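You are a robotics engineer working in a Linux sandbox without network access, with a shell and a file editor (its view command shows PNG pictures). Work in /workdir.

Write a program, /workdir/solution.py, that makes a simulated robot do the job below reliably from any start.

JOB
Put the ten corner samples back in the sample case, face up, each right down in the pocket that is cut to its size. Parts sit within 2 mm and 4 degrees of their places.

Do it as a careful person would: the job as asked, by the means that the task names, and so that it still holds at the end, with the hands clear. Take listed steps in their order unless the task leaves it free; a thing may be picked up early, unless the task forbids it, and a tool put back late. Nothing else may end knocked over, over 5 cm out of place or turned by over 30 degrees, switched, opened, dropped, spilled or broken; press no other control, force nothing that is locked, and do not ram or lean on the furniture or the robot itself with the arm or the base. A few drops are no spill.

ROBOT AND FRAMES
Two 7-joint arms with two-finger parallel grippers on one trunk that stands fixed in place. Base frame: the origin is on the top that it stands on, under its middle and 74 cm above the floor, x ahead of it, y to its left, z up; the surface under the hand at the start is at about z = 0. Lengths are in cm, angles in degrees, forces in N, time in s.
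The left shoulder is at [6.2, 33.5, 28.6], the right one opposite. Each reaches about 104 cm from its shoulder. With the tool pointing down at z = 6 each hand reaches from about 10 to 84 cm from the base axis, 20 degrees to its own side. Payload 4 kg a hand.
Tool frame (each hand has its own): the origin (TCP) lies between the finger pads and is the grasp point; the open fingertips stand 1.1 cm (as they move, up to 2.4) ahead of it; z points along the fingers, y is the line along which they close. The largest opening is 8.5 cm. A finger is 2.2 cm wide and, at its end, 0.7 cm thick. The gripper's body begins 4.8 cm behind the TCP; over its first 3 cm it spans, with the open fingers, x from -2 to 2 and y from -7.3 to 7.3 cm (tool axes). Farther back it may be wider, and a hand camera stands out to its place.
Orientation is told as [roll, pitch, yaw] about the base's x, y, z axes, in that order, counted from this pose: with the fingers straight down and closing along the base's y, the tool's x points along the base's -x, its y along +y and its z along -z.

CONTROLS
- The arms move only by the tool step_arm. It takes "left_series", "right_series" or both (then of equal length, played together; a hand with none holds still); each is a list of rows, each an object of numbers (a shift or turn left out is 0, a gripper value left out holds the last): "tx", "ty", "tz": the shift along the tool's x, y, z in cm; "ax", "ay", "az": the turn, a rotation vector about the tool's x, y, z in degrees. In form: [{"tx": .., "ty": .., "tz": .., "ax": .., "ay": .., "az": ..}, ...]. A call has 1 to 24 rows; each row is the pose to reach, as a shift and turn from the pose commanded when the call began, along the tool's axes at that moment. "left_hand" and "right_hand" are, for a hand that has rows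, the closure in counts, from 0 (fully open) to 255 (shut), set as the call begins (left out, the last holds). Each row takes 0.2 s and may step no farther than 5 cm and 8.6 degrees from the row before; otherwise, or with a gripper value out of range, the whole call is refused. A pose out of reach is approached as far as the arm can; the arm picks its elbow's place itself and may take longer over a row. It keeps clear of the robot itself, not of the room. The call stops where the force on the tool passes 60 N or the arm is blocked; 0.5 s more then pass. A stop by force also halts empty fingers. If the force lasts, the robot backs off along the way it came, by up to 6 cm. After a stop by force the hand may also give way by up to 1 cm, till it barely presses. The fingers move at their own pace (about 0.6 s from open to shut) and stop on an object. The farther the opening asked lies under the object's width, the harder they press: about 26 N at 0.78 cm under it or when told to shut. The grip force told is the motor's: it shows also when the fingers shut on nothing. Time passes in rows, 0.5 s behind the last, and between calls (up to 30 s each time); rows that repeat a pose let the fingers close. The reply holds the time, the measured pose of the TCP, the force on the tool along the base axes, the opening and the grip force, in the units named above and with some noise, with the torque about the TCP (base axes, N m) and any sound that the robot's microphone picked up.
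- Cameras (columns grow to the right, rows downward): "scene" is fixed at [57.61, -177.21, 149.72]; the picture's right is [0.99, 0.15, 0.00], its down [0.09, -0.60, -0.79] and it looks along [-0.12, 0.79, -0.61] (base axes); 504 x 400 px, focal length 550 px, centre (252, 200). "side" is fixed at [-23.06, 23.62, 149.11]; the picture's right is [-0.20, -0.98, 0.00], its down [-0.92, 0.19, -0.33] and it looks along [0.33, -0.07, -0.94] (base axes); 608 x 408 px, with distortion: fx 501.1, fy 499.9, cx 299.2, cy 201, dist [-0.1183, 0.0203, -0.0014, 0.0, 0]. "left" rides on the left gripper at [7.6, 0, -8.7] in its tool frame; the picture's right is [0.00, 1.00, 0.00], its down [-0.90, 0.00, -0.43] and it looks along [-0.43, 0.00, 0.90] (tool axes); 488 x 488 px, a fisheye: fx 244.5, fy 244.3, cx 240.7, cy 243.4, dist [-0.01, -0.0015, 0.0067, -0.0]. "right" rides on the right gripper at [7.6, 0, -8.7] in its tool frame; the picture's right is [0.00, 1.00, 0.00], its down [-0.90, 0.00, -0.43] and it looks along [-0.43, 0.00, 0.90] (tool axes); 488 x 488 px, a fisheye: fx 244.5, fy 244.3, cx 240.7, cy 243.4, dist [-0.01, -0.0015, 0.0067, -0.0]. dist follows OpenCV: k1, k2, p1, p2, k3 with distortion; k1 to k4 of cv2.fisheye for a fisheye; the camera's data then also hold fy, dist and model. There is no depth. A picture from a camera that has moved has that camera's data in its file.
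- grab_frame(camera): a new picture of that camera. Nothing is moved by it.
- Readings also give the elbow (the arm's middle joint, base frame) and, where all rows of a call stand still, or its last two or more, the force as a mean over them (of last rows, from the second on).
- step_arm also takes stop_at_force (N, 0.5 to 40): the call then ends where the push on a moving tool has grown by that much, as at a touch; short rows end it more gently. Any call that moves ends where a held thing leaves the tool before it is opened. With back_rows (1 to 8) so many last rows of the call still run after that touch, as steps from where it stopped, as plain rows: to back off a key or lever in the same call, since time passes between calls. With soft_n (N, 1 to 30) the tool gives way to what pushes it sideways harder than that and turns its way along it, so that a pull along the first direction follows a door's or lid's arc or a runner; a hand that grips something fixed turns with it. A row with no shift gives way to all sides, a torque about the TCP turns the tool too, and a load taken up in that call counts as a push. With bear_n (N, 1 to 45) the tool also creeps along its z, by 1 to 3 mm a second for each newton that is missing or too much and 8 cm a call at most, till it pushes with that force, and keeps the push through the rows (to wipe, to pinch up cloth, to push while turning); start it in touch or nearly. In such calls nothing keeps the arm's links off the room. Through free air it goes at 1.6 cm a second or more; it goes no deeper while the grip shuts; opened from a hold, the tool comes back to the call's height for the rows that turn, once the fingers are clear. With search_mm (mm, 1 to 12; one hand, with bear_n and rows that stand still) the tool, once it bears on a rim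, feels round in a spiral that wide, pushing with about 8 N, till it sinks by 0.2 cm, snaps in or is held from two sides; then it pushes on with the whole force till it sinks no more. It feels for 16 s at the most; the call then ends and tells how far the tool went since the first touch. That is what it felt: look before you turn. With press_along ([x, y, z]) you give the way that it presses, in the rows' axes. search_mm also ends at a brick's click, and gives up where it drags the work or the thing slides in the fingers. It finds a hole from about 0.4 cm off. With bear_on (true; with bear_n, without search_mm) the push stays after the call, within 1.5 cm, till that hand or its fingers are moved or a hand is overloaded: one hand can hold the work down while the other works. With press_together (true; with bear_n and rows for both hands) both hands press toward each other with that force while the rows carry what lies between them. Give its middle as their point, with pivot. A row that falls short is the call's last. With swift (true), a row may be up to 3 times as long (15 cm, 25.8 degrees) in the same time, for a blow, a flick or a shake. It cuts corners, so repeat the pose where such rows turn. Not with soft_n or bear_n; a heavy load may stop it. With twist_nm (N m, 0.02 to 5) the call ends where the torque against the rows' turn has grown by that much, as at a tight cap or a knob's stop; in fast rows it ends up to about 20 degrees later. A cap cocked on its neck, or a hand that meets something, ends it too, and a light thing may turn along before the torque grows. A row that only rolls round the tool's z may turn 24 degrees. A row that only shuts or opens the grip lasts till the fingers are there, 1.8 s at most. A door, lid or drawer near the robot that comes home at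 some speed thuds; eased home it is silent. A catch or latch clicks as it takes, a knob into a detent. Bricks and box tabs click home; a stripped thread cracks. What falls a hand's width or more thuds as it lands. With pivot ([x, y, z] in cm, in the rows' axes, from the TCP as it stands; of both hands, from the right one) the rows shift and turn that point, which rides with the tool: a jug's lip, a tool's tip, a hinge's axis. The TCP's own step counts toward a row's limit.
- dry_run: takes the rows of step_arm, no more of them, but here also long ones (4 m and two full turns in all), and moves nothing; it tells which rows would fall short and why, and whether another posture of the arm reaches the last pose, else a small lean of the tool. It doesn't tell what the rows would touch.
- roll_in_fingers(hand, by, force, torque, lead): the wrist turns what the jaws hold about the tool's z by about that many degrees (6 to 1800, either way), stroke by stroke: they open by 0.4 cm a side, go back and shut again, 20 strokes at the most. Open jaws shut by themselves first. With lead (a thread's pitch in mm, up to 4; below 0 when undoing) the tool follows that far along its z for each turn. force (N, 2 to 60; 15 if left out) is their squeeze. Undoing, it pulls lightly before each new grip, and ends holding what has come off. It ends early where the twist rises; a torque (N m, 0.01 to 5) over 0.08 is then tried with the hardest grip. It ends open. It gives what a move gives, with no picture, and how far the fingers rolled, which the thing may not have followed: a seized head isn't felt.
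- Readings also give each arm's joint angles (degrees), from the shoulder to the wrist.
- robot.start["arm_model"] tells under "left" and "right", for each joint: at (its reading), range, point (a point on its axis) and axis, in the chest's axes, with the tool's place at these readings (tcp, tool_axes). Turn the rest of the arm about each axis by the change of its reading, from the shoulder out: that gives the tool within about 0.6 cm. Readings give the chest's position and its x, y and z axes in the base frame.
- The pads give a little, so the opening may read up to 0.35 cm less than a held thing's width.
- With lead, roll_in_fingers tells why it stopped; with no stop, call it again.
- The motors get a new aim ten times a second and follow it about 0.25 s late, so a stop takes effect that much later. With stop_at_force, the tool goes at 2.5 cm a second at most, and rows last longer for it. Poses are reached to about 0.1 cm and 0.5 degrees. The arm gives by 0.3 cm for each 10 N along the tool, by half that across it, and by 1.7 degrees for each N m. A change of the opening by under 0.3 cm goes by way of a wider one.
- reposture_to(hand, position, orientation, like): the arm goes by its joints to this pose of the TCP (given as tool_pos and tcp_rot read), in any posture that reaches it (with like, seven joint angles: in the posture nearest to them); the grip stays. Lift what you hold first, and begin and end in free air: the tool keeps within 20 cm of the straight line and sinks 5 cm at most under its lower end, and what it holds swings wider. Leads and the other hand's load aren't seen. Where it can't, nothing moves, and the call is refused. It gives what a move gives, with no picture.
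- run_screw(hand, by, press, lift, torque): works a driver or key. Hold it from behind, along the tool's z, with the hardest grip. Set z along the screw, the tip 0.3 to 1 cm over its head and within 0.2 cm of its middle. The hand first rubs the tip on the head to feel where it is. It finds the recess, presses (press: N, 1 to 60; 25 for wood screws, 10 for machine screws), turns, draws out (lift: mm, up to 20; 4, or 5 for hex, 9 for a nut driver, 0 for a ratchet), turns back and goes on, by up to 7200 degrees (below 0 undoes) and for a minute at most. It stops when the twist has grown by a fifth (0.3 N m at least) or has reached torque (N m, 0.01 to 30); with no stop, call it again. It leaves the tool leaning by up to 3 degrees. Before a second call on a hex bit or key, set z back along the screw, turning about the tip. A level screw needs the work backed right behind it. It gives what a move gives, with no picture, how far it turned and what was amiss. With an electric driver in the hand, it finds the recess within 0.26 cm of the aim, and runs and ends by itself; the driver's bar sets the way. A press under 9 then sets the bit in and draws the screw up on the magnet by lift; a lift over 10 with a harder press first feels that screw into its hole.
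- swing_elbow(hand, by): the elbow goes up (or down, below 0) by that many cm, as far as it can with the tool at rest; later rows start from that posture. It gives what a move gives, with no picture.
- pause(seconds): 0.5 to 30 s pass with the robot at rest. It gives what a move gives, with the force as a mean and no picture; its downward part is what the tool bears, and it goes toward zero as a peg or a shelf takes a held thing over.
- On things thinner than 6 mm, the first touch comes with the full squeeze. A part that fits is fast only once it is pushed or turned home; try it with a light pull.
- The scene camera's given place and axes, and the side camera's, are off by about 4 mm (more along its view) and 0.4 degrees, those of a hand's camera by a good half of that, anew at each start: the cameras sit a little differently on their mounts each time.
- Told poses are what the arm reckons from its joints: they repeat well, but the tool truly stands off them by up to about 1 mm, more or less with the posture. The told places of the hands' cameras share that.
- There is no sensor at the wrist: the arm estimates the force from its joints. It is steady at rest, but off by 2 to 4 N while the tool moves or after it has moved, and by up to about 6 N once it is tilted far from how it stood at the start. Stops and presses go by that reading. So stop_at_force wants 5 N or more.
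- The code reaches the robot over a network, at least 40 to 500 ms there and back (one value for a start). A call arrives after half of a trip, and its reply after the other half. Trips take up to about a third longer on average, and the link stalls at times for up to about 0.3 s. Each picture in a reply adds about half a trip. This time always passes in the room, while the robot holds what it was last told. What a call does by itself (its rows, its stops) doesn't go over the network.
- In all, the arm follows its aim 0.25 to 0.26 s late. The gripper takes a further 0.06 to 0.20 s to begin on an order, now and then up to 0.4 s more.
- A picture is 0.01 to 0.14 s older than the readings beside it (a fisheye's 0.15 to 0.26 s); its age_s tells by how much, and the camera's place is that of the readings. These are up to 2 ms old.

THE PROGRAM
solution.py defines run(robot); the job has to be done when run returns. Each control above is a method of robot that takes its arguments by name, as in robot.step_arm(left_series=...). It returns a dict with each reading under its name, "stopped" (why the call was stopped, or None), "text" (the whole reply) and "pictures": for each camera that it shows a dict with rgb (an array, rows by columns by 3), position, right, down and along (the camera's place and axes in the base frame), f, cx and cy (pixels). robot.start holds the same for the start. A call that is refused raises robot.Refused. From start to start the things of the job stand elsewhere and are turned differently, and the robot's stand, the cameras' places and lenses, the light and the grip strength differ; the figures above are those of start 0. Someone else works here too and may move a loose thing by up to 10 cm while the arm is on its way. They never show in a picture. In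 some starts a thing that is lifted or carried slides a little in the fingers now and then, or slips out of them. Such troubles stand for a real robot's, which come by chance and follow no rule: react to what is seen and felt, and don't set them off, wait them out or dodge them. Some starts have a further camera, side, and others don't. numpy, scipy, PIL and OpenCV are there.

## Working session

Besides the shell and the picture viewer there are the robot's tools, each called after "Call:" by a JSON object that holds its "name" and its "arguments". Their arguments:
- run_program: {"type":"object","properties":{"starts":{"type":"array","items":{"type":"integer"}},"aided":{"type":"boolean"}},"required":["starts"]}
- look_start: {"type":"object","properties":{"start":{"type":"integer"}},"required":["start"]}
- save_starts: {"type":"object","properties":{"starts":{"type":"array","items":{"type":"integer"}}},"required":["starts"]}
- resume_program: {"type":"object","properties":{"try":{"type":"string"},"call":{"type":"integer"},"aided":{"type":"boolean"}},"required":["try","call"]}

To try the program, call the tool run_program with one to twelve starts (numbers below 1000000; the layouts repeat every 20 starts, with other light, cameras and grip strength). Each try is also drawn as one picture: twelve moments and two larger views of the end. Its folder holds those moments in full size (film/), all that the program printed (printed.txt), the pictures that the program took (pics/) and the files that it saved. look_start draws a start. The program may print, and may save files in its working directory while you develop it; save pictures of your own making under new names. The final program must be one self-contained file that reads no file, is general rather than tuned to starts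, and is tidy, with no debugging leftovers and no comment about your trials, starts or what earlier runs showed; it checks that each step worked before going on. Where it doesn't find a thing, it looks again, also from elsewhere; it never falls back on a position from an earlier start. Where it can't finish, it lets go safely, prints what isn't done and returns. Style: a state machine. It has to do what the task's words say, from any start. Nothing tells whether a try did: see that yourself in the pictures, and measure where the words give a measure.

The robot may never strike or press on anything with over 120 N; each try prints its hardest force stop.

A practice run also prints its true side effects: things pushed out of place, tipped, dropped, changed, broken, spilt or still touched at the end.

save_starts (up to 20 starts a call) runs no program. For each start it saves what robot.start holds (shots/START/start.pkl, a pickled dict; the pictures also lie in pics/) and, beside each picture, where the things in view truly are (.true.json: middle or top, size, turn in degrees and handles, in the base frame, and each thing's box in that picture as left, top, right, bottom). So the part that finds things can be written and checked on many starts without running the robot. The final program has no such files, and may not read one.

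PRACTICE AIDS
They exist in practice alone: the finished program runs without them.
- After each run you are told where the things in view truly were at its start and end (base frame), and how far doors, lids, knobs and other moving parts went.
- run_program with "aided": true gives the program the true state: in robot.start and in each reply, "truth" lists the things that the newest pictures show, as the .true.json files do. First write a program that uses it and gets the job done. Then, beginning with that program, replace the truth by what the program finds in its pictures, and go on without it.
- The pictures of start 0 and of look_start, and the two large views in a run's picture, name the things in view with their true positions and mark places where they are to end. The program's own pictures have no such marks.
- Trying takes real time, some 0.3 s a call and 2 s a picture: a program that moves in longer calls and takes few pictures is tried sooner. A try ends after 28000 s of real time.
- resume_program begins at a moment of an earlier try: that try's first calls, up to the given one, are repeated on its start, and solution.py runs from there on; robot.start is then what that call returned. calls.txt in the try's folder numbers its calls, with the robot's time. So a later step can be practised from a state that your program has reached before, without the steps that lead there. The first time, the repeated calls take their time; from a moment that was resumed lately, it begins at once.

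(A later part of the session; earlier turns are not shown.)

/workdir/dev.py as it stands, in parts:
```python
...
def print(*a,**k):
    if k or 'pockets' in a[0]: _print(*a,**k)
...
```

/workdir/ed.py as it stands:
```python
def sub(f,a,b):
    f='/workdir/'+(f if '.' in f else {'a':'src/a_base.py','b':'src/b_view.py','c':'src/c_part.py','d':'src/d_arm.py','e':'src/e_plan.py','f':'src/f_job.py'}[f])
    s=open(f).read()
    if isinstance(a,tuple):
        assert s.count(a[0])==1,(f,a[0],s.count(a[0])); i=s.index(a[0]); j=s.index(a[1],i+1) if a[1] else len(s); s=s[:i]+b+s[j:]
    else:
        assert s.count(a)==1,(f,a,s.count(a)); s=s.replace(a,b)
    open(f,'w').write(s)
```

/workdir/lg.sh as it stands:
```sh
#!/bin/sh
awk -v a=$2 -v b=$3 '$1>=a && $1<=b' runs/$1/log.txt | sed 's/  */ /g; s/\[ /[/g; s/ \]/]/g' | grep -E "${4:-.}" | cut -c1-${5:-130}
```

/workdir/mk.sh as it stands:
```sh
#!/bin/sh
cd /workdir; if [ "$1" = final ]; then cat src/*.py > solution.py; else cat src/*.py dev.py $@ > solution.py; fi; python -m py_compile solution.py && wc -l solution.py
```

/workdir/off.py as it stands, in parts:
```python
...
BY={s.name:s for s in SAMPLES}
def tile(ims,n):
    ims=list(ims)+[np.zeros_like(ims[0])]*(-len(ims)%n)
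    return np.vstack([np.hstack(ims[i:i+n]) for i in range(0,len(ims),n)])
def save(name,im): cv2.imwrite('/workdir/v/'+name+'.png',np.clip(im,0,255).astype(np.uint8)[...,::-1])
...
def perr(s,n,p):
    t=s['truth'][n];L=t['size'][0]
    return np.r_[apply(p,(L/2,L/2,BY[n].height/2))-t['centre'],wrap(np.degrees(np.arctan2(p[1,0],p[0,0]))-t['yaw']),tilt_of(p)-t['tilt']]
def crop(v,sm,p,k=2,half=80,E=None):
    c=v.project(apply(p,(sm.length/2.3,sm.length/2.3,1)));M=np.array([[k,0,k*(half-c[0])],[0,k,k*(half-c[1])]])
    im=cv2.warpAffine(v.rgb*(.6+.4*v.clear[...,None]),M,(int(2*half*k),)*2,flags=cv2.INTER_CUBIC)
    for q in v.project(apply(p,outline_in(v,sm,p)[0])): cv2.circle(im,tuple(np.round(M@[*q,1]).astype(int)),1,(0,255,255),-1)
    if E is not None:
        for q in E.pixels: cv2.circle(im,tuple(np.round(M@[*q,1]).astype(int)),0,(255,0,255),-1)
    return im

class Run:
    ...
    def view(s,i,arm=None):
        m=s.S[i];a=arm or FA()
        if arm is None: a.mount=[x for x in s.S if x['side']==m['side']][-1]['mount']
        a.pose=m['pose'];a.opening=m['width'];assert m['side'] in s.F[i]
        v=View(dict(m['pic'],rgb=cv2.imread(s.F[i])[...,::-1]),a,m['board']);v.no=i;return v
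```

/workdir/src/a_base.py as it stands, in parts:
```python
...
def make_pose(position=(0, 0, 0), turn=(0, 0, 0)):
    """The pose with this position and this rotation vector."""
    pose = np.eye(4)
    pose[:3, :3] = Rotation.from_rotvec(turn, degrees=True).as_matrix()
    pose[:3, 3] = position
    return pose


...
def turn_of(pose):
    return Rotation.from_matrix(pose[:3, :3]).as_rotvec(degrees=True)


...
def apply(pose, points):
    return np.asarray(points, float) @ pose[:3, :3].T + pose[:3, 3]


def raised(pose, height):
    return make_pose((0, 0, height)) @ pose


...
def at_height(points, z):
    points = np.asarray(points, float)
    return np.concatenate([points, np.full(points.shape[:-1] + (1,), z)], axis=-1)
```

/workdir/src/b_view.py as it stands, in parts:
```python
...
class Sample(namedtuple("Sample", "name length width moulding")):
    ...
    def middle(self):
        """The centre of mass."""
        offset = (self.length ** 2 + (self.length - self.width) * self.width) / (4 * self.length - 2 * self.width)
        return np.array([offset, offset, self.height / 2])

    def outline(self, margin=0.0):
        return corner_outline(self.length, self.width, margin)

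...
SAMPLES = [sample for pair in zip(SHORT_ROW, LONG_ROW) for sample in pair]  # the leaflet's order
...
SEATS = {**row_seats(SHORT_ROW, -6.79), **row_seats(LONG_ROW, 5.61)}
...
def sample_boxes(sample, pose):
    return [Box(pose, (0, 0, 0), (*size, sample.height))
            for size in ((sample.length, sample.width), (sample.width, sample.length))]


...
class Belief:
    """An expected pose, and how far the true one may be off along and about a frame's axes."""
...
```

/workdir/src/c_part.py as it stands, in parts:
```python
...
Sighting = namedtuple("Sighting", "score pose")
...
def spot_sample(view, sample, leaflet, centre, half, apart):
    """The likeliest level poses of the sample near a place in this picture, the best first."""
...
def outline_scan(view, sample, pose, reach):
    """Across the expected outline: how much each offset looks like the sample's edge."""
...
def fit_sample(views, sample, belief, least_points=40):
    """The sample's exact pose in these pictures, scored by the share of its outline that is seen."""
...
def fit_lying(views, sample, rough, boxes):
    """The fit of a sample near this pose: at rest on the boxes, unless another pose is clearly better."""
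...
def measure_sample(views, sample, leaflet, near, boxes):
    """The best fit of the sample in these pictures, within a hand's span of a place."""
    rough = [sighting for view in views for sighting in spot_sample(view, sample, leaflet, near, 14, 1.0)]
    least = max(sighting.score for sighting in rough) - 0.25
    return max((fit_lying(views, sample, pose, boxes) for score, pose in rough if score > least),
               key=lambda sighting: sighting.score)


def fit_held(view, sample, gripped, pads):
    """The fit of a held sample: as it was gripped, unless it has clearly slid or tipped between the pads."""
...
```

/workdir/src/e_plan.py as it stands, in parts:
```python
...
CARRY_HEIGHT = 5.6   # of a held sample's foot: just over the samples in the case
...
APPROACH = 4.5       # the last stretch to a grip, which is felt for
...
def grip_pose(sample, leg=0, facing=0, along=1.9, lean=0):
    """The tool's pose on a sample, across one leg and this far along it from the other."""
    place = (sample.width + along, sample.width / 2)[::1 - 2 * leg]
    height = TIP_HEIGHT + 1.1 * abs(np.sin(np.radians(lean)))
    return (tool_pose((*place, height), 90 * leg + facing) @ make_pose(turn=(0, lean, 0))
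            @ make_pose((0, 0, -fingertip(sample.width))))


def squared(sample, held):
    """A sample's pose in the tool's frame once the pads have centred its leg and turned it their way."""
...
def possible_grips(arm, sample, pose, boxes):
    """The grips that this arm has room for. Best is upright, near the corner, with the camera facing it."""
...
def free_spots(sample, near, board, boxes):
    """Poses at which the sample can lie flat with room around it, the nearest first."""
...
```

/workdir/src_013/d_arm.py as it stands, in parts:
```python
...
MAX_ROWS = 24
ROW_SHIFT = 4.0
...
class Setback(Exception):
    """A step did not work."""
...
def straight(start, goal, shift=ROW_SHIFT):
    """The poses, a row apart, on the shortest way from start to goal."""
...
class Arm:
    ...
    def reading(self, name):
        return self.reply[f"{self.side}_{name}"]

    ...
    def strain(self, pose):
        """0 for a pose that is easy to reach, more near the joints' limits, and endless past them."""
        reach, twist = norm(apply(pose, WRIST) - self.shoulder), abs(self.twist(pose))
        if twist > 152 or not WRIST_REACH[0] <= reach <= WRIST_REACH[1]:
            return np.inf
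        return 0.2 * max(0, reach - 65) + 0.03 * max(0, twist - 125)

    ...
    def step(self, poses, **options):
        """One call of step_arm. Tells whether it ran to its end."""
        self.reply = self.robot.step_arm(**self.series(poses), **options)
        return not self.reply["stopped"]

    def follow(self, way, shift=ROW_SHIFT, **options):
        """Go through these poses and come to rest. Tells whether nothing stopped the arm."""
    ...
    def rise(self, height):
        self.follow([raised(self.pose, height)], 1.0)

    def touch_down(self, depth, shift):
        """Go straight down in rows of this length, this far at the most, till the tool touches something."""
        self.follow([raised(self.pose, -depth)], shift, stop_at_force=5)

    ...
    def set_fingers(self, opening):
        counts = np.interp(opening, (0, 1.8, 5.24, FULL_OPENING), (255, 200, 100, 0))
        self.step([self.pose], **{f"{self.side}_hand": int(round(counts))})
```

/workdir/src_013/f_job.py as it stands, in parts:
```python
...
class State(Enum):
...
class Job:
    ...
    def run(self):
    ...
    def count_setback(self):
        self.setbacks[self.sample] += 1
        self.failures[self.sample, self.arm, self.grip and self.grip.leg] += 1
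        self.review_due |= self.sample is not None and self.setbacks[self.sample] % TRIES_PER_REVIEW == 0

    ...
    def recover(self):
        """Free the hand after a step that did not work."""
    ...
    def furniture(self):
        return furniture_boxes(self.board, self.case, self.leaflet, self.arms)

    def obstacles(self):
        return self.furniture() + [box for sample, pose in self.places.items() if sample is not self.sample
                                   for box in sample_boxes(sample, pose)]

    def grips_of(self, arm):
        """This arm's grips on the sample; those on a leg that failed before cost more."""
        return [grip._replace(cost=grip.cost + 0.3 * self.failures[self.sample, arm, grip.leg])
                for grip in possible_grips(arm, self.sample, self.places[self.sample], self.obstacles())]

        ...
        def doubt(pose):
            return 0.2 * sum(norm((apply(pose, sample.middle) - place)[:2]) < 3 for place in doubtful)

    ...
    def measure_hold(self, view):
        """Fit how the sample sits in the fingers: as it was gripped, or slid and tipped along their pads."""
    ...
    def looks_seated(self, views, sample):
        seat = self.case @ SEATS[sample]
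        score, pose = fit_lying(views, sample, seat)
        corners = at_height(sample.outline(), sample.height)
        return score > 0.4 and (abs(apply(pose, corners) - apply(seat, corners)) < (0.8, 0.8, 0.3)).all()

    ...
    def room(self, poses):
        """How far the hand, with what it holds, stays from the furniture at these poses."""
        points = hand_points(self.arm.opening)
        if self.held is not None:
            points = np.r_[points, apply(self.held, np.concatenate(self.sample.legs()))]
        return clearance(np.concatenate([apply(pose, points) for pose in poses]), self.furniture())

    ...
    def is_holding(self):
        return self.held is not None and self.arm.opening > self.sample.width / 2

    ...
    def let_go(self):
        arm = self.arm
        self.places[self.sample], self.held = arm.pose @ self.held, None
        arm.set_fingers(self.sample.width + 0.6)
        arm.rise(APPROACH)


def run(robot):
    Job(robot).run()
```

```bash
cd /workdir && cat > t20.py <<'EOF'
from off import *
ims=[]
for d,i in(('013_start9',76),('013_start34',69),('013_start17',67)):
    R=Run(d);m=R.S[i];sm=BY[m['name']];v=R.view(i);tool=m['pose'];g=tool@squared(sm,m['held']);pads=tool@make_pose((0,0,2))
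    print(d,'prior err in tool',tool[:3,:3].T@perr(m,sm.name,g)[:3],perr(m,sm.name,g)[3:],m['width'])
    best=None
    for a in(0,-7,7,-14,14):
        s,p=fit_sample([v],sm,Belief(pads@make_pose(turn=(0,a,0))@inv(pads)@g,(0.3,0.06,0.25,4,3,0.8),pads),20)
        dd=inv(pads)@p@inv(g)@pads
        print('  ',a,'%.2f'%s,perr(m,sm.name,p),dd[:3,3],turn_of(dd))
        if best is None or s>best[0]: best=(s,p)
    ims.append(crop(v,sm,best[1],1.7,115))
save('sil',tile(ims,3))
EOF
OMP_NUM_THREADS=1 python t20.py
```

```text
013_start9 prior err in tool [-0.21 -0.15 -0.87] [ -1.3  -11.51] 1.43
   0 0.94 [ 0.04 -0.04  0.02  1.17  2.15] [ 0.11 -0.    0.17] [-13.61   3.08   0.06]
   -7 0.92 [ 0.04 -0.05  0.01  0.65  1.28] [0.08 0.   0.23] [-12.68   2.79   0.43]
   7 0.94 [ 0.03 -0.03  0.03  1.35  2.53] [ 0.12 -0.01  0.15] [-13.98   3.3   -0.08]
   -14 0.86 [ 0.05 -0.07 -0.    0.05  0.24] [0.05 0.01 0.3 ] [-11.58   2.42   0.86]
   14 0.90 [ 0.03 -0.02  0.03  1.65  3.01] [ 0.14 -0.02  0.11] [-14.48   3.5   -0.31]
013_start34 prior err in tool [-0.14  0.09 -0.72] [ 0.53 -8.68] 1.79
   0 0.96 [ 0.02 -0.16  0.04  0.72 -1.06] [0.01 0.09 0.3 ] [ 8.06 -1.32 -0.91]
   -7 0.96 [ 0.03 -0.16  0.05  1.04 -1.69] [-0.    0.08  0.33] [ 7.31 -1.67 -1.14]
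   7 0.96 [ 0.02 -0.16  0.04  0.25 -0.14] [0.02 0.1  0.26] [ 9.09 -0.85 -0.56]
   -14 0.96 [ 0.03 -0.16  0.06  1.28 -2.13] [-0.01  0.08  0.35] [ 6.74 -1.98 -1.32]
   14 0.96 [ 0.02 -0.16  0.03 -0.08  0.49] [0.03 0.1  0.23] [ 9.78 -0.49 -0.32]
013_start17 prior err in tool [-0.01  0.04  0.06] [-0.2  -0.45] 1.75
   0 0.55 [-0.    0.    0.16  0.1   0.56] [ 0.03 -0.04 -0.15] [ 1.6   1.33 -0.31]
   -7 0.65 [-0.2  -0.2   0.24  0.2   3.36] [ 0.31 -0.05 -0.16] [ 2.92 -3.41 -0.35]
   7 0.45 [0.16 0.18 0.06 0.09 3.94] [-0.22 -0.03 -0.13] [-0.09  5.13 -0.24]
   -14 0.65 [-0.37 -0.37  0.21  0.63 10.02] [ 0.55 -0.04 -0.09] [  3.6  -10.35  -0.59]
   14 0.30 [ 0.26  0.31  0.3  -0.25 10.14] [-0.39 -0.01 -0.33] [ 1.11 11.34  0.04]
```

View /workdir/v/sil.png

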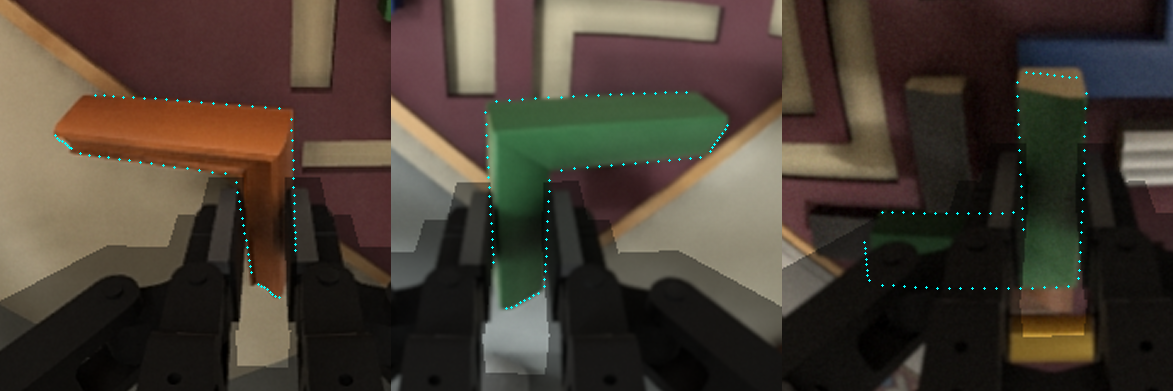

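```bash
cd /workdir && cat > t21.py <<'EOF'
from off import *
from multiprocessing import Pool
def one(d):
    out=[];R=Run(d)
    for i,m in enumerate(R.S):
        sm=BY.get(m['name'])
        if m['tag']=='carry':
            v=R.view(i);tool=m['pose'];g=tool@squared(sm,m['held']);pads=tool@make_pose((0,0,2))
            f=lambda p,s:fit_sample([v],sm,Belief(p,s,pads),20)
            u=f(g,(0.1, 0.04, 0.05, 0.5, 0.8, 0.25))
            T=[pads@make_pose(turn=(0,a,0))@inv(pads)@g for a in(0,-7,7,-14,14)]
            t=max((f(p,(0.3,0.04,0.2,0.5,3,0.25)) for p in T),key=lambda s:s.score)
            r=max((f(p,(0.3,0.06,0.25,4,3,0.5)) for p in T),key=lambda s:s.score)
            out.append((sm.name,d[5:],i,m['width']-sm.width,len(outline_scan(v,sm,g,2)[1]),[np.r_[s,perr(m,sm.name,p)] for s,p in(u,t,r)]))
    return out
if __name__=='__main__':
    O=sum(Pool(2).map(one,sorted(sum([glob.glob('runs/%s*'%a) for a in sys.argv[1:]],[]))),[])
    pickle.dump(O,open('/tmp/holds.pkl','wb'))
    print(len(O))
    for o in O:
        u,t,r=o[5]
        if u[0]<.7 or max(t[0],r[0])>u[0]+.05 or abs(u[5])>1.5: print(o[0],o[1],o[2],'%.2f'%o[3],o[4],*['%.2f(%.2f %.2f %.1f %.1f)'%(x[0],norm(x[1:3]),x[3],x[4],x[5]) for x in(u,t,r)])
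EOF
time OMP_NUM_THREADS=1 python t21.py 009 010 013
```

```text
153
gilt 009_start1 38 0.00 56 0.84(0.06 -0.09 0.0 -0.2) 0.81(0.06 -0.10 0.1 0.1) 0.93(0.21 -0.27 -0.3 -0.0)
silver 009_start1 112 0.05 56 0.28(0.28 0.34 -0.8 -9.7) 0.60(0.07 0.03 -0.6 1.7) 0.59(0.11 -0.16 0.1 1.9)
red 009_start15 25 0.00 48 0.73(0.20 0.00 0.3 -2.5) 0.78(0.21 -0.01 0.1 -1.0) 0.81(0.21 -0.00 -0.3 -0.2)
gilt 009_start15 33 0.01 58 0.79(0.08 -0.09 -0.2 1.1) 0.89(0.07 -0.06 -0.1 2.2) 0.91(0.17 -0.19 -0.7 2.8)
walnut 009_start15 49 -0.03 57 0.81(0.18 -0.04 0.3 0.3) 0.93(0.17 -0.02 0.3 0.7) 1.00(0.15 -0.01 -0.1 4.0)
white 009_start2 38 -0.01 48 0.98(0.01 0.07 -0.4 -2.1) 1.00(0.01 0.07 -0.4 -0.5) 1.00(0.01 0.07 -0.4 -0.7)
silver 009_start2 107 0.03 61 0.67(0.08 -0.05 -0.4 -4.4) 0.70(0.06 -0.01 -0.3 -3.2) 0.76(0.07 0.02 -0.4 -0.5)
red 009_start7 33 0.01 48 0.73(0.12 -0.04 -0.2 -1.5) 0.73(0.11 -0.02 -0.2 -1.3) 0.88(0.13 -0.05 -0.2 0.8)
gilt 009_start7 41 -0.01 57 0.75(0.11 -0.03 0.4 -2.3) 0.74(0.11 -0.02 0.4 -2.3) 0.74(0.11 -0.01 0.5 1.9)
walnut 009_start7 65 -0.01 66 0.76(0.10 0.03 0.5 0.4) 0.74(0.11 0.02 0.5 0.7) 0.91(0.10 0.02 0.4 0.2)
gilt 010_start14 33 -0.01 56 0.80(0.06 -0.04 -0.1 0.1) 0.82(0.07 -0.05 -0.1 0.0) 0.89(0.08 -0.08 0.2 4.0)
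black 010_start14 57 0.00 25 0.64(0.06 -0.03 -0.6 0.4) 0.67(0.31 -0.10 -0.6 2.7) 0.76(0.32 -0.09 -0.7 2.8)
walnut 010_start19 45 -0.02 56 0.84(0.09 0.02 0.6 0.6) 0.86(0.08 0.03 0.6 1.0) 0.93(0.06 0.04 0.5 3.7)
black 010_start19 57 -0.01 19 0.86(0.15 0.03 0.1 -0.6) 0.91(0.09 0.04 0.1 1.9) 0.91(0.16 0.11 0.2 2.5)
gilt 010_start36 39 -0.01 57 0.82(0.15 -0.07 -0.0 -0.3) 0.89(0.15 -0.09 -0.0 0.5) 0.88(0.15 -0.09 -0.2 1.0)
silver 010_start36 87 0.01 33 0.48(0.11 -0.32 -0.4 0.3) 1.00(0.24 0.03 -0.4 1.4) 0.97(0.26 0.04 -0.3 1.3)
gilt 010_start5 29 0.00 56 0.84(0.08 -0.06 -0.4 -0.2) 0.89(0.08 -0.07 -0.4 -0.3) 0.91(0.15 -0.18 -1.1 1.1)
cherry 010_start5 71 0.00 47 0.89(0.05 -0.04 -0.5 -0.7) 0.91(0.06 -0.03 -0.6 -0.2) 0.98(0.06 -0.04 -0.3 1.5)
red 013_start10 27 -0.01 48 0.85(0.03 -0.09 -0.2 0.3) 0.94(0.08 -0.02 -0.0 1.9) 0.85(0.04 -0.11 -0.6 2.2)
gilt 013_start10 33 -0.01 57 0.78(0.09 -0.11 -0.2 0.6) 0.91(0.17 -0.24 -0.3 1.6) 0.92(0.18 -0.25 -0.4 1.3)
black 013_start10 62 -0.02 55 0.78(0.07 -0.02 0.0 -0.8) 0.80(0.04 0.09 0.5 0.0) 0.89(0.07 0.11 0.8 1.0)
silver 013_start10 89 0.00 54 0.85(0.06 0.01 -0.3 0.6) 0.91(0.06 -0.02 -0.2 0.9) 0.91(0.06 -0.02 0.0 1.1)
white 013_start17 35 0.00 48 0.90(0.11 0.01 -0.3 -0.6) 0.98(0.08 0.19 -0.2 2.4) 0.98(0.07 0.19 -0.1 2.1)
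green 013_start17 67 0.00 11 0.55(0.05 -0.03 -0.1 -0.6) 0.65(0.35 -0.03 -0.2 7.5) 0.65(0.29 0.25 0.1 3.4)
gilt 013_start3 29 -0.01 56 0.89(0.03 0.01 0.2 -0.7) 0.89(0.05 -0.01 0.1 -0.2) 0.95(0.07 -0.02 -0.2 1.0)
walnut 013_start3 41 -0.01 56 0.89(0.02 -0.01 0.1 0.3) 0.89(0.02 -0.01 0.1 0.3) 0.95(0.02 -0.01 0.3 0.9)
black 013_start3 53 -0.01 56 0.82(0.14 -0.01 0.0 0.1) 0.82(0.14 -0.02 0.0 0.1) 0.89(0.14 -0.02 -0.0 0.4)
silver 013_start3 77 -0.01 62 0.63(0.07 -0.04 0.8 -0.4) 0.66(0.10 0.00 0.9 -0.6) 0.71(0.09 0.27 1.3 2.8)
black 013_start34 63 -0.01 23 0.58(0.19 -0.03 0.3 0.3) 0.71(0.18 -0.07 0.3 0.7) 0.76(0.17 -0.06 0.5 0.9)
green 013_start34 69 0.04 47 0.45(0.25 0.66 0.5 -7.7) 0.48(0.12 0.20 0.6 -0.1) 0.96(0.16 0.04 0.3 -0.5)
gilt 013_start4 27 0.01 58 0.79(0.07 -0.07 0.2 0.4) 0.84(0.12 -0.20 0.0 0.6) 0.85(0.13 -0.21 -0.2 1.5)
walnut 013_start4 39 -0.03 56 0.71(0.13 -0.06 0.1 0.1) 0.89(0.15 -0.07 -0.1 0.5) 0.93(0.17 -0.05 0.1 3.6)
black 013_start4 51 -0.03 56 0.89(0.08 0.01 0.6 0.3) 0.98(0.11 -0.03 0.5 0.2) 0.98(0.11 -0.03 0.4 0.5)
silver 013_start4 78 0.01 22 0.78(0.01 0.02 0.1 2.0) 0.80(0.18 -0.03 0.0 3.7) 0.84(0.11 -0.01 0.3 0.8)
green 013_start9 64 0.02 18 0.70(0.01 0.03 -0.1 -0.3) 0.78(0.35 -0.04 -0.1 8.7) 0.91(0.21 -0.09 -0.2 4.8)
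cherry 013_start9 76 0.03 47 0.30(0.38 0.75 -1.4 -11.3) 0.39(0.40 0.61 -1.5 -11.3) 0.94(0.05 0.02 1.2 2.2)
cherry 013_start9 81 0.00 47 0.87(0.08 -0.07 0.2 0.7) 0.98(0.10 -0.10 0.2 1.4) 0.98(0.10 -0.09 0.3 3.8)
silver 013_start9 92 0.01 56 0.72(0.07 0.05 -0.4 -0.9) 0.78(0.10 -0.02 -0.4 0.3) 0.78(0.12 0.05 -1.2 0.7)
silver 013_start9 103 0.01 56 0.72(0.11 -0.02 -0.1 -0.5) 0.80(0.33 -0.79 -0.2 6.2) 0.82(0.34 -0.80 0.1 6.6)
real	0m44.216s
user	1m16.985s
sys	0m0.304s
```

```bash
cd /workdir && python - <<'EOF'
from ed import sub
sub('c',('def fit_held',None),'''def fit_held(view, sample, gripped, pads):
    """The fit of a held sample: as it was gripped, unless it has clearly slid or tipped between the pads."""
    def fit(pose, spread):
        return fit_sample([view], sample, Belief(pose, spread, pads), least_points=15)

    unmoved = fit(gripped, (0.1, 0.04, 0.05, 0.5, 0.8, 0.25))
    tipped = [pads @ make_pose(turn=(0, angle, 0)) @ inv(pads) @ gripped for angle in (0, -7, 7, -14, 14)]
    moved = best_of(fit(pose, (0.3, 0.06, 0.25, 4, 3, 0.5)) for pose in tipped)
    return moved if moved.score > unmoved.score + 0.25 else unmoved


''')
sub('c','''    return max((fit_lying(views, sample, pose, boxes) for score, pose in rough if score > least),
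               key=lambda sighting: sighting.score)
''','''    return best_of(fit_lying(views, sample, pose, boxes) for score, pose in rough if score > least)
''')
sub('c','''def leaflet_solids''','''def best_of(sightings):
    return max(sightings, key=lambda sighting: sighting.score)


def leaflet_solids''')
EOF
cat > t22.py <<'EOF'
from off import *
from multiprocessing import Pool
def one(d):
    R=Run(d);I=[i for i,m in enumerate(R.S) if m['tag']=='review'][-4:];V=[R.view(i) for i in I];m=R.S[I[-1]];o=[]
    for sm in SAMPLES:
        row=[]
        for dz,tl in((0,0),(-.5,0),(-.25,4)):
            seat=m['case']@SEATS[sm];c=at_height(sm.outline(),sm.height)
            seat=raised(seat,dz)@make_pose(sm.middle,(tl,0,0))@make_pose(-sm.middle)
            s,p=fit_sample(V,sm,Belief(seat,(.2,.2,.05,.3,.3,1),seat@make_pose(sm.middle)))
            s2,p2=fit_sample(V,sm,Belief(seat,(.4,.4,.4,3,3,3),seat@make_pose(sm.middle)))
            dd=apply(p2,c)-apply(seat,c)
            row.append([s,s2,dd[:,2].max(),dd[:,2].mean()])
        o.append(row)
    return o
if __name__=='__main__':
    O=np.array(Pool(2).map(one,sorted(glob.glob('runs/010*')+glob.glob('runs/013*'))))
    np.save('/tmp/rev.npy',O)
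    for k,sm in enumerate(SAMPLES):
        print(sm.name)
        for j in range(3):
            x=O[:,k,j];print('   tight %.2f..%.2f  gain %.2f..%.2f  max %.2f..%.2f mean %.2f..%.2f'%(x[:,0].min(),x[:,0].max(),(x[:,1]-x[:,0]).min(),(x[:,1]-x[:,0]).max(),x[:,2].min(),x[:,2].max(),x[:,3].min(),x[:,3].max()))
EOF
time OMP_NUM_THREADS=1 python t22.py
```

```text
red
   tight 0.48..0.78  gain -0.06..0.01  max 0.07..0.38 mean -0.02..0.16
   tight 0.31..0.74  gain -0.01..0.20  max 0.56..0.88 mean 0.47..0.65
   tight 0.46..0.79  gain -0.11..0.06  max 0.34..1.23 mean 0.19..0.61
gilt
   tight 0.41..0.56  gain -0.03..0.14  max -0.05..0.20 mean -0.78..-0.02
   tight 0.31..0.59  gain 0.02..0.20  max 0.50..0.67 mean -0.28..0.46
   tight 0.31..0.54  gain -0.01..0.13  max 0.02..0.54 mean -0.59..0.19
white
   tight 0.73..0.85  gain -0.02..0.01  max -0.02..0.18 mean -0.03..0.08
   tight 0.51..0.82  gain -0.05..0.28  max 0.47..0.68 mean 0.47..0.57
   tight 0.64..0.82  gain -0.02..0.11  max 0.41..0.60 mean 0.19..0.30
walnut
   tight 0.71..0.81  gain -0.01..0.01  max 0.00..0.11 mean -0.02..0.05
   tight 0.72..0.80  gain -0.04..0.04  max 0.50..0.61 mean 0.48..0.55
   tight 0.68..0.80  gain -0.00..0.08  max 0.47..0.57 mean 0.18..0.26
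blue
   tight 0.70..0.76  gain -0.00..0.03  max 0.04..0.14 mean -0.05..0.05
   tight 0.64..0.75  gain 0.00..0.10  max 0.54..0.64 mean 0.45..0.55
   tight 0.59..0.69  gain 0.06..0.15  max 0.47..0.56 mean 0.17..0.27
black
   tight 0.70..0.81  gain -0.04..0.05  max 0.00..0.35 mean -0.08..0.02
   tight 0.66..0.82  gain -0.07..0.05  max 0.50..0.83 mean 0.42..0.53
   tight 0.65..0.76  gain -0.00..0.12  max 0.43..0.75 mean 0.13..0.21
green
   tight 0.68..0.81  gain -0.01..0.06  max 0.09..0.32 mean -0.01..0.10
   tight 0.30..0.81  gain 0.02..0.48  max 0.58..0.80 mean 0.49..0.60
   tight 0.68..0.79  gain -0.01..0.16  max 0.52..0.75 mean 0.21..0.31
oak
   tight 0.68..0.89  gain -0.02..0.00  max 0.05..0.23 mean 0.02..0.08
   tight 0.60..0.82  gain -0.01..0.27  max 0.55..0.62 mean 0.52..0.58
   tight 0.63..0.82  gain 0.01..0.22  max 0.50..0.57 mean 0.22..0.28
cherry
   tight 0.54..0.93  gain -0.05..0.07  max 0.07..0.23 mean -0.12..0.06
   tight 0.48..0.81  gain 0.02..0.19  max 0.55..0.73 mean 0.37..0.56
   tight 0.43..0.72  gain 0.01..0.16  max 0.38..0.63 mean 0.08..0.27
silver
   tight 0.55..0.99  gain -0.01..0.44  max -0.06..0.05 mean -0.10..0.01
   tight 0.48..1.00  gain -0.01..0.51  max 0.44..0.55 mean 0.40..0.51
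   tight 0.52..0.98  gain -0.00..0.47  max 0.31..0.48 mean 0.10..0.21
real	1m9.606s
user	1m51.197s
sys	0m3.254s
```

```bash
cd /workdir && python - <<'EOF'
from ed import sub
sub('f',('    def looks_seated','    # ----'),'''    def looks_seated(self, views, sample):
        seat = self.case @ SEATS[sample]
        belief = Belief(seat, (0.4, 0.4, 0.4, 3, 3, 3), seat @ make_pose(sample.middle))
        score, pose = fit_sample(views, sample, belief)
        corners = at_height(sample.outline(), sample.height)
        offsets = apply(pose, corners) - apply(seat, corners)
        return score > POOR_FIT and abs(offsets[:, :2]).max() < 0.8 and offsets[:, 2].max() < 0.3

''')
sub('f',('    def measure_hold','    def measure_pocket'),'''    def measure_hold(self, view):
        """Fit how the sample sits in the fingers."""
        sample, tool = self.sample, self.arm.pose
        score, pose = fit_held(view, sample, tool @ squared(sample, self.held), tool @ make_pose((0, 0, 2)))
        if score < POOR_FIT:
            raise Setback(f"the {sample.name} sample sits badly in the fingers")
        self.held = inv(tool) @ pose

''')
sub('f','''        pose = fit_lying(self.views, sample, self.places[sample]).pose
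        if fit_sample([view], sample, Belief(pose, (0.05, 0.05, 0.05, 0.5, 0.5, 0.5), pose)).score < 0.4:
''','''        pose = fit_lying(self.views, sample, self.places[sample], self.obstacles(sample)).pose
        if fit_sample([view], sample, Belief(pose, (0.05, 0.05, 0.05, 0.5, 0.5, 0.5), pose)).score < POOR_FIT:
''')
sub('f','''        score, pose = max((measure_sample(self.views, sample, self.leaflet, at_height(middle[:2], height))
                           for height in heights), key=lambda sighting: sighting.score)
''','''        score, pose = best_of(measure_sample(self.views, sample, self.leaflet, at_height(middle[:2], height),
                                             self.obstacles(sample)) for height in heights)
''')
sub('f','''        return max((Sighting(score - doubt(pose), pose) for centre in centres
                    for score, pose in spot_sample(view, sample, self.leaflet, centre, 28, 4)),
                   key=lambda sighting: sighting.score)
''','''        return best_of(Sighting(score - doubt(pose), pose) for centre in centres
                       for score, pose in spot_sample(view, sample, self.leaflet, centre, 28, 4))
''')
sub('f',('    def obstacles','    def grips_of'),'''    def obstacles(self, sample):
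        """Boxes for everything but this sample."""
        return self.furniture() + [box for other, pose in self.places.items() if other is not sample
                                   for box in sample_boxes(other, pose)]

''')
sub('f',('    def grips_of','    # ----'),'''    def grips_of(self, arm):
        """This arm's grips on the sample; those on a leg that failed before cost more."""
        sample = self.sample
        return [grip._replace(cost=grip.cost + 0.3 * self.failures[sample, arm, grip.leg])
                for grip in possible_grips(arm, sample, self.places[sample], self.obstacles(sample))]

    def spots(self, tool):
        """Free spots where the sample can be put with this grip, and then be taken with the best."""
        arm, sample = self.arm, self.sample
        return (spot for spot in free_spots(sample, arm.pose[:3, 3], self.board, self.obstacles(sample))
                if arm.strain(spot @ tool) == arm.strain(spot @ grip_pose(sample)) == 0
                and self.room([spot @ raised(tool, APPROACH)]) > 2)

''')
sub('f','''GOOD_FIT = 0.5
''','''POOR_FIT = 0.4
GOOD_FIT = 0.5
''')
sub('f','''            if height < 0.25 or (len(rims) > 1 and height < min(rims) - 0.25):
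''','''            if height < 0.25 or (len(rims) > 1 and height < max(min(rims) - 0.25, sorted(rims)[-2] - 0.42)):
''')
EOF
for r in 010_start14 013_start9; do grep -n "slipped" runs/$r/log.txt; done; ./lg.sh 010_start14 0 2000 'slipped' ; grep -n -B9 "silver sample has slipped" runs/010_start14/log.txt runs/013_start9/log.txt | sed 's/  */ /g' | cut -c1-190
```

```text
615: 764.1 !!! Setback the silver sample has slipped out 
775: 910.1 !!! Setback the silver sample has slipped out 
 764.1 !!! Setback the silver sample has slipped out 
runs/010_start14/log.txt-606- 757.2 the left tool went since the first touch [-0.79, -0.58, 0.0]
runs/010_start14/log.txt-607- 757.2 step 3 bear_n=8 search_mm=3 [ 40.7 -18.8 5.6] off 1.03 0.77 F [-0.7, 1.3, 0.0] w 1.58 in seat [ 1.13 -0.05 0.47] [ 0.55 -0.53 -0.87]
runs/010_start14/log.txt-608- 757.2 !!! Setback the silver sample does not go into its pocket 
runs/010_start14/log.txt-609- 757.2 RECOVER silver left
runs/010_start14/log.txt-610- 758.0 step 1 [ 40.7 -18.8 5.6] off 0.01 0.00 F [-0.7, 1.2, -0.1] w 1.58 [ 43 60 9 66 -47 68 -59]
runs/010_start14/log.txt-611- 758.0 dry every row is in reach
runs/010_start14/log.txt-612- 758.0 SET_DOWN silver left
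runs/010_start14/log.txt-613- 764.1 STOP stopped in row 24 (left hand): the held thing left the tool; the commanded pose is now the
runs/010_start14/log.txt-614- 764.1 step 24 [42.2 2.8 8.4] off 0.08 0.56 F [0.4, 0.6, 1.9] w 0.0 [ 49 34 6 107 9 33 28]
runs/010_start14/log.txt:615: 764.1 !!! Setback the silver sample has slipped out 
--
runs/013_start9/log.txt-766- 903.2 step 13 stop_at_force=8 [28.7 34.7 3.6] off 0.05 0.40 F [1.0, 2.1, 0.7] w 4.03 [-31 31 -16 142 -12 13 122]
runs/013_start9/log.txt-767- 903.2 fit silver [83, 84, 85, 86] 0.65 err [-0.06 0.09 0.28 0.26 0.73 7. ] chg [0.08 0.01 0.17] [ 0.57 0.45 -0.02]
runs/013_start9/log.txt-768- 903.2 fit silver [83, 84, 85, 86] 0.77 err [-0.05 -0. -0.02 0.21 6.46 7. ] chg [-0.01 -0.01 0.03] [-0.7 0.62 -0.04]
runs/013_start9/log.txt-769- 903.2 fit silver [86] 0.77 err [-0.05 -0.01 -0.03 0.16 6.57 7. ] chg [-0.01 0. 0.01] [-0.03 0.11 -0.05]
runs/013_start9/log.txt-770- 905.0 step 1 left_hand=255 [28.7 34.7 3.6] off 0.01 0.00 F [0.7, 1.7, 0.8] w 1.61 [-31 31 -16 142 -12 13 122]
runs/013_start9/log.txt-771- 907.0 step 7 [28.6 34.3 8.8] off 0.10 0.26 F [0.8, -0.7, -0.7] w 1.61 [-18 17 -9 142 -7 23 109]
runs/013_start9/log.txt-772- 907.0 CARRY silver left
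runs/013_start9/log.txt-773- 910.1 STOP stopped in row 12 (left hand): the held thing left the tool; the commanded pose is now the
runs/013_start9/log.txt-774- 910.1 step 23 [32.4 5.2 8.6] off 35.38 75.91 F [-1.9, 1.1, 1.4] w 0.0 [ 61 29 20 119 -17 34 2]
runs/013_start9/log.txt:775: 910.1 !!! Setback the silver sample has slipped out 
```

```bash
cd /workdir && python - <<'EOF'
from ed import sub
sub('d',('    def follow','    def is_at'),'''    def follow(self, way, shift=ROW_SHIFT, per_call=MAX_ROWS, **options):
        """Go through these poses and come to rest. Tells whether nothing stopped the arm or moved its fingers."""
        rows, opening = [], self.opening
        for start, goal in zip([self.pose] + way, way + way[-1:]):
            rows += straight(start, goal, shift)
        while rows:
            lead = straight(self.pose, rows[0])
            if len(lead) > 4:
                return False
            rows = lead + rows[1:]
            if not self.step(rows[:per_call], **options) or abs(self.opening - opening) > GRIP_TOLERANCE:
                return False
            rows = rows[per_call:]
        return True

''')
sub('d','''ROW_TURN = 7.5
''','''ROW_TURN = 7.5
GRIP_TOLERANCE = 0.15       # between the opening and the width of a leg that is held squarely
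''')
sub('f','''        arrived = arm.follow(max(ways, key=lambda way: min(self.room(way), 1)))
        if self.held is not None:
            self.check_hold()
''','''        way = max(ways, key=lambda way: min(self.room(way), 1))
        if self.held is None:
            arrived = arm.follow(way)
        else:
            arrived = arm.follow(way, ROW_SHIFT / 3, per_call=4)
            self.check_hold()
''')
sub('f',('    def is_holding','    def let_go'),'''    def is_holding(self):
        return self.held is not None and abs(self.arm.opening - self.sample.width) < GRIP_TOLERANCE

    def check_hold(self):
        if not self.is_holding():
            raise Setback(f"the {self.sample.name} sample has slipped")

    def put_down(self):
        self.arm.touch_down(CARRY_HEIGHT + 0.6, 0.3)
        self.check_hold()
        self.let_go()

''')
EOF
grep -n "opening" src/f_job.py; grep -h "step" runs/013*/log.txt | grep "in seat" | awk '{for(i=1;i<=NF;i++) if($i=="w") print $(i+1)}' | sort -n | uniq -c | tr '\n' ' ' | sed 's/  */ /g'
```

```text
193:        arm.set_fingers(grip.opening)
201:        if abs(arm.opening - sample.width) > 0.15:
286:            arm.set_fingers(min(arm.opening + 0.6, FULL_OPENING))
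461:        points = hand_points(self.arm.opening)
489:        return self.held is not None and abs(self.arm.opening - self.sample.width) < GRIP_TOLERANCE
 24 1.39 126 1.4 1 1.43 8 1.59 9 1.6 87 1.61 12 1.75 52 1.77 1 1.79 19 1.95 4 1.96 11 1.97 8 2.06 8 2.07 12 2.08 11 2.09 3 2.12 6 2.27 16 2.28 36 2.29 19 2.44 250 2.45 3 2.62 17 2.64 12 2.65 5 2.79 4 2.8 16 2.81 54 2.99 5 3.0 19 3.01 
```

```bash
cd /workdir && python - <<'EOF'
from ed import sub
sub('f',('    def recover','    def review'),'''    def recover(self):
        """Free the hand after a step that did not work."""
        self.arm.step([self.arm.pose])
        if self.is_holding():
            return State.SET_DOWN
        self.free_hand()
        return State.CHOOSE if self.sample else State.FIND_CASE

''')
sub('f','''        if self.is_holding():
            self.put_down()
        if self.case is not None:
''','''        """Leave the hands empty and clear of everything."""
        self.free_hand()
        if self.case is not None:
''')
sub('f','''        self.put_down()
        self.count_setback()
''','''        self.arm.touch_down(CARRY_HEIGHT + 0.6, 0.3)
        self.check_hold()
        self.let_go()
        self.count_setback()
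''')
sub('f',('    def put_down','\n\ndef run(robot)'),'''    def let_go(self):
        arm = self.arm
        self.places[self.sample], self.held = arm.pose @ self.held, None
        arm.set_fingers(self.sample.width + 0.6)
        arm.rise(APPROACH)

    def free_hand(self):
        """Lower whatever still hangs in the fingers till it rests, let go of it and rise."""
        arm = self.arm
        if self.held is not None:
            self.held = None
            del self.places[self.sample]
            if arm.is_gripping():
                arm.touch_down(CARRY_HEIGHT + 0.6, 0.3)
        if arm.is_gripping():
            arm.set_fingers(arm.opening + 1)
        arm.rise(max(0, 10 - arm.pose[2, 3]))
''')
sub('f','abs(arm.opening - sample.width) > 0.15','abs(arm.opening - sample.width) > GRIP_TOLERANCE')
sub('d','''    def look(self''','''    def is_gripping(self):
        return self.opening > 0.5 and self.reading("grip_force") > 5

    def look(self''')
sub('a',('The hand cameras do all','Lengths are'),'''The hand cameras do all the seeing. Each is first calibrated on the case. Then, sample by
sample: find it, fit its pose from two sides, grip one leg, measure how it sits in the
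fingers and where its pocket is, lower it in by touch, let go, and feel that it is right down.
At the end the whole case is looked over once more.

''')
EOF
./mk.sh && awk 'length>120' src/*.py
```

```text
1578 solution.py
```

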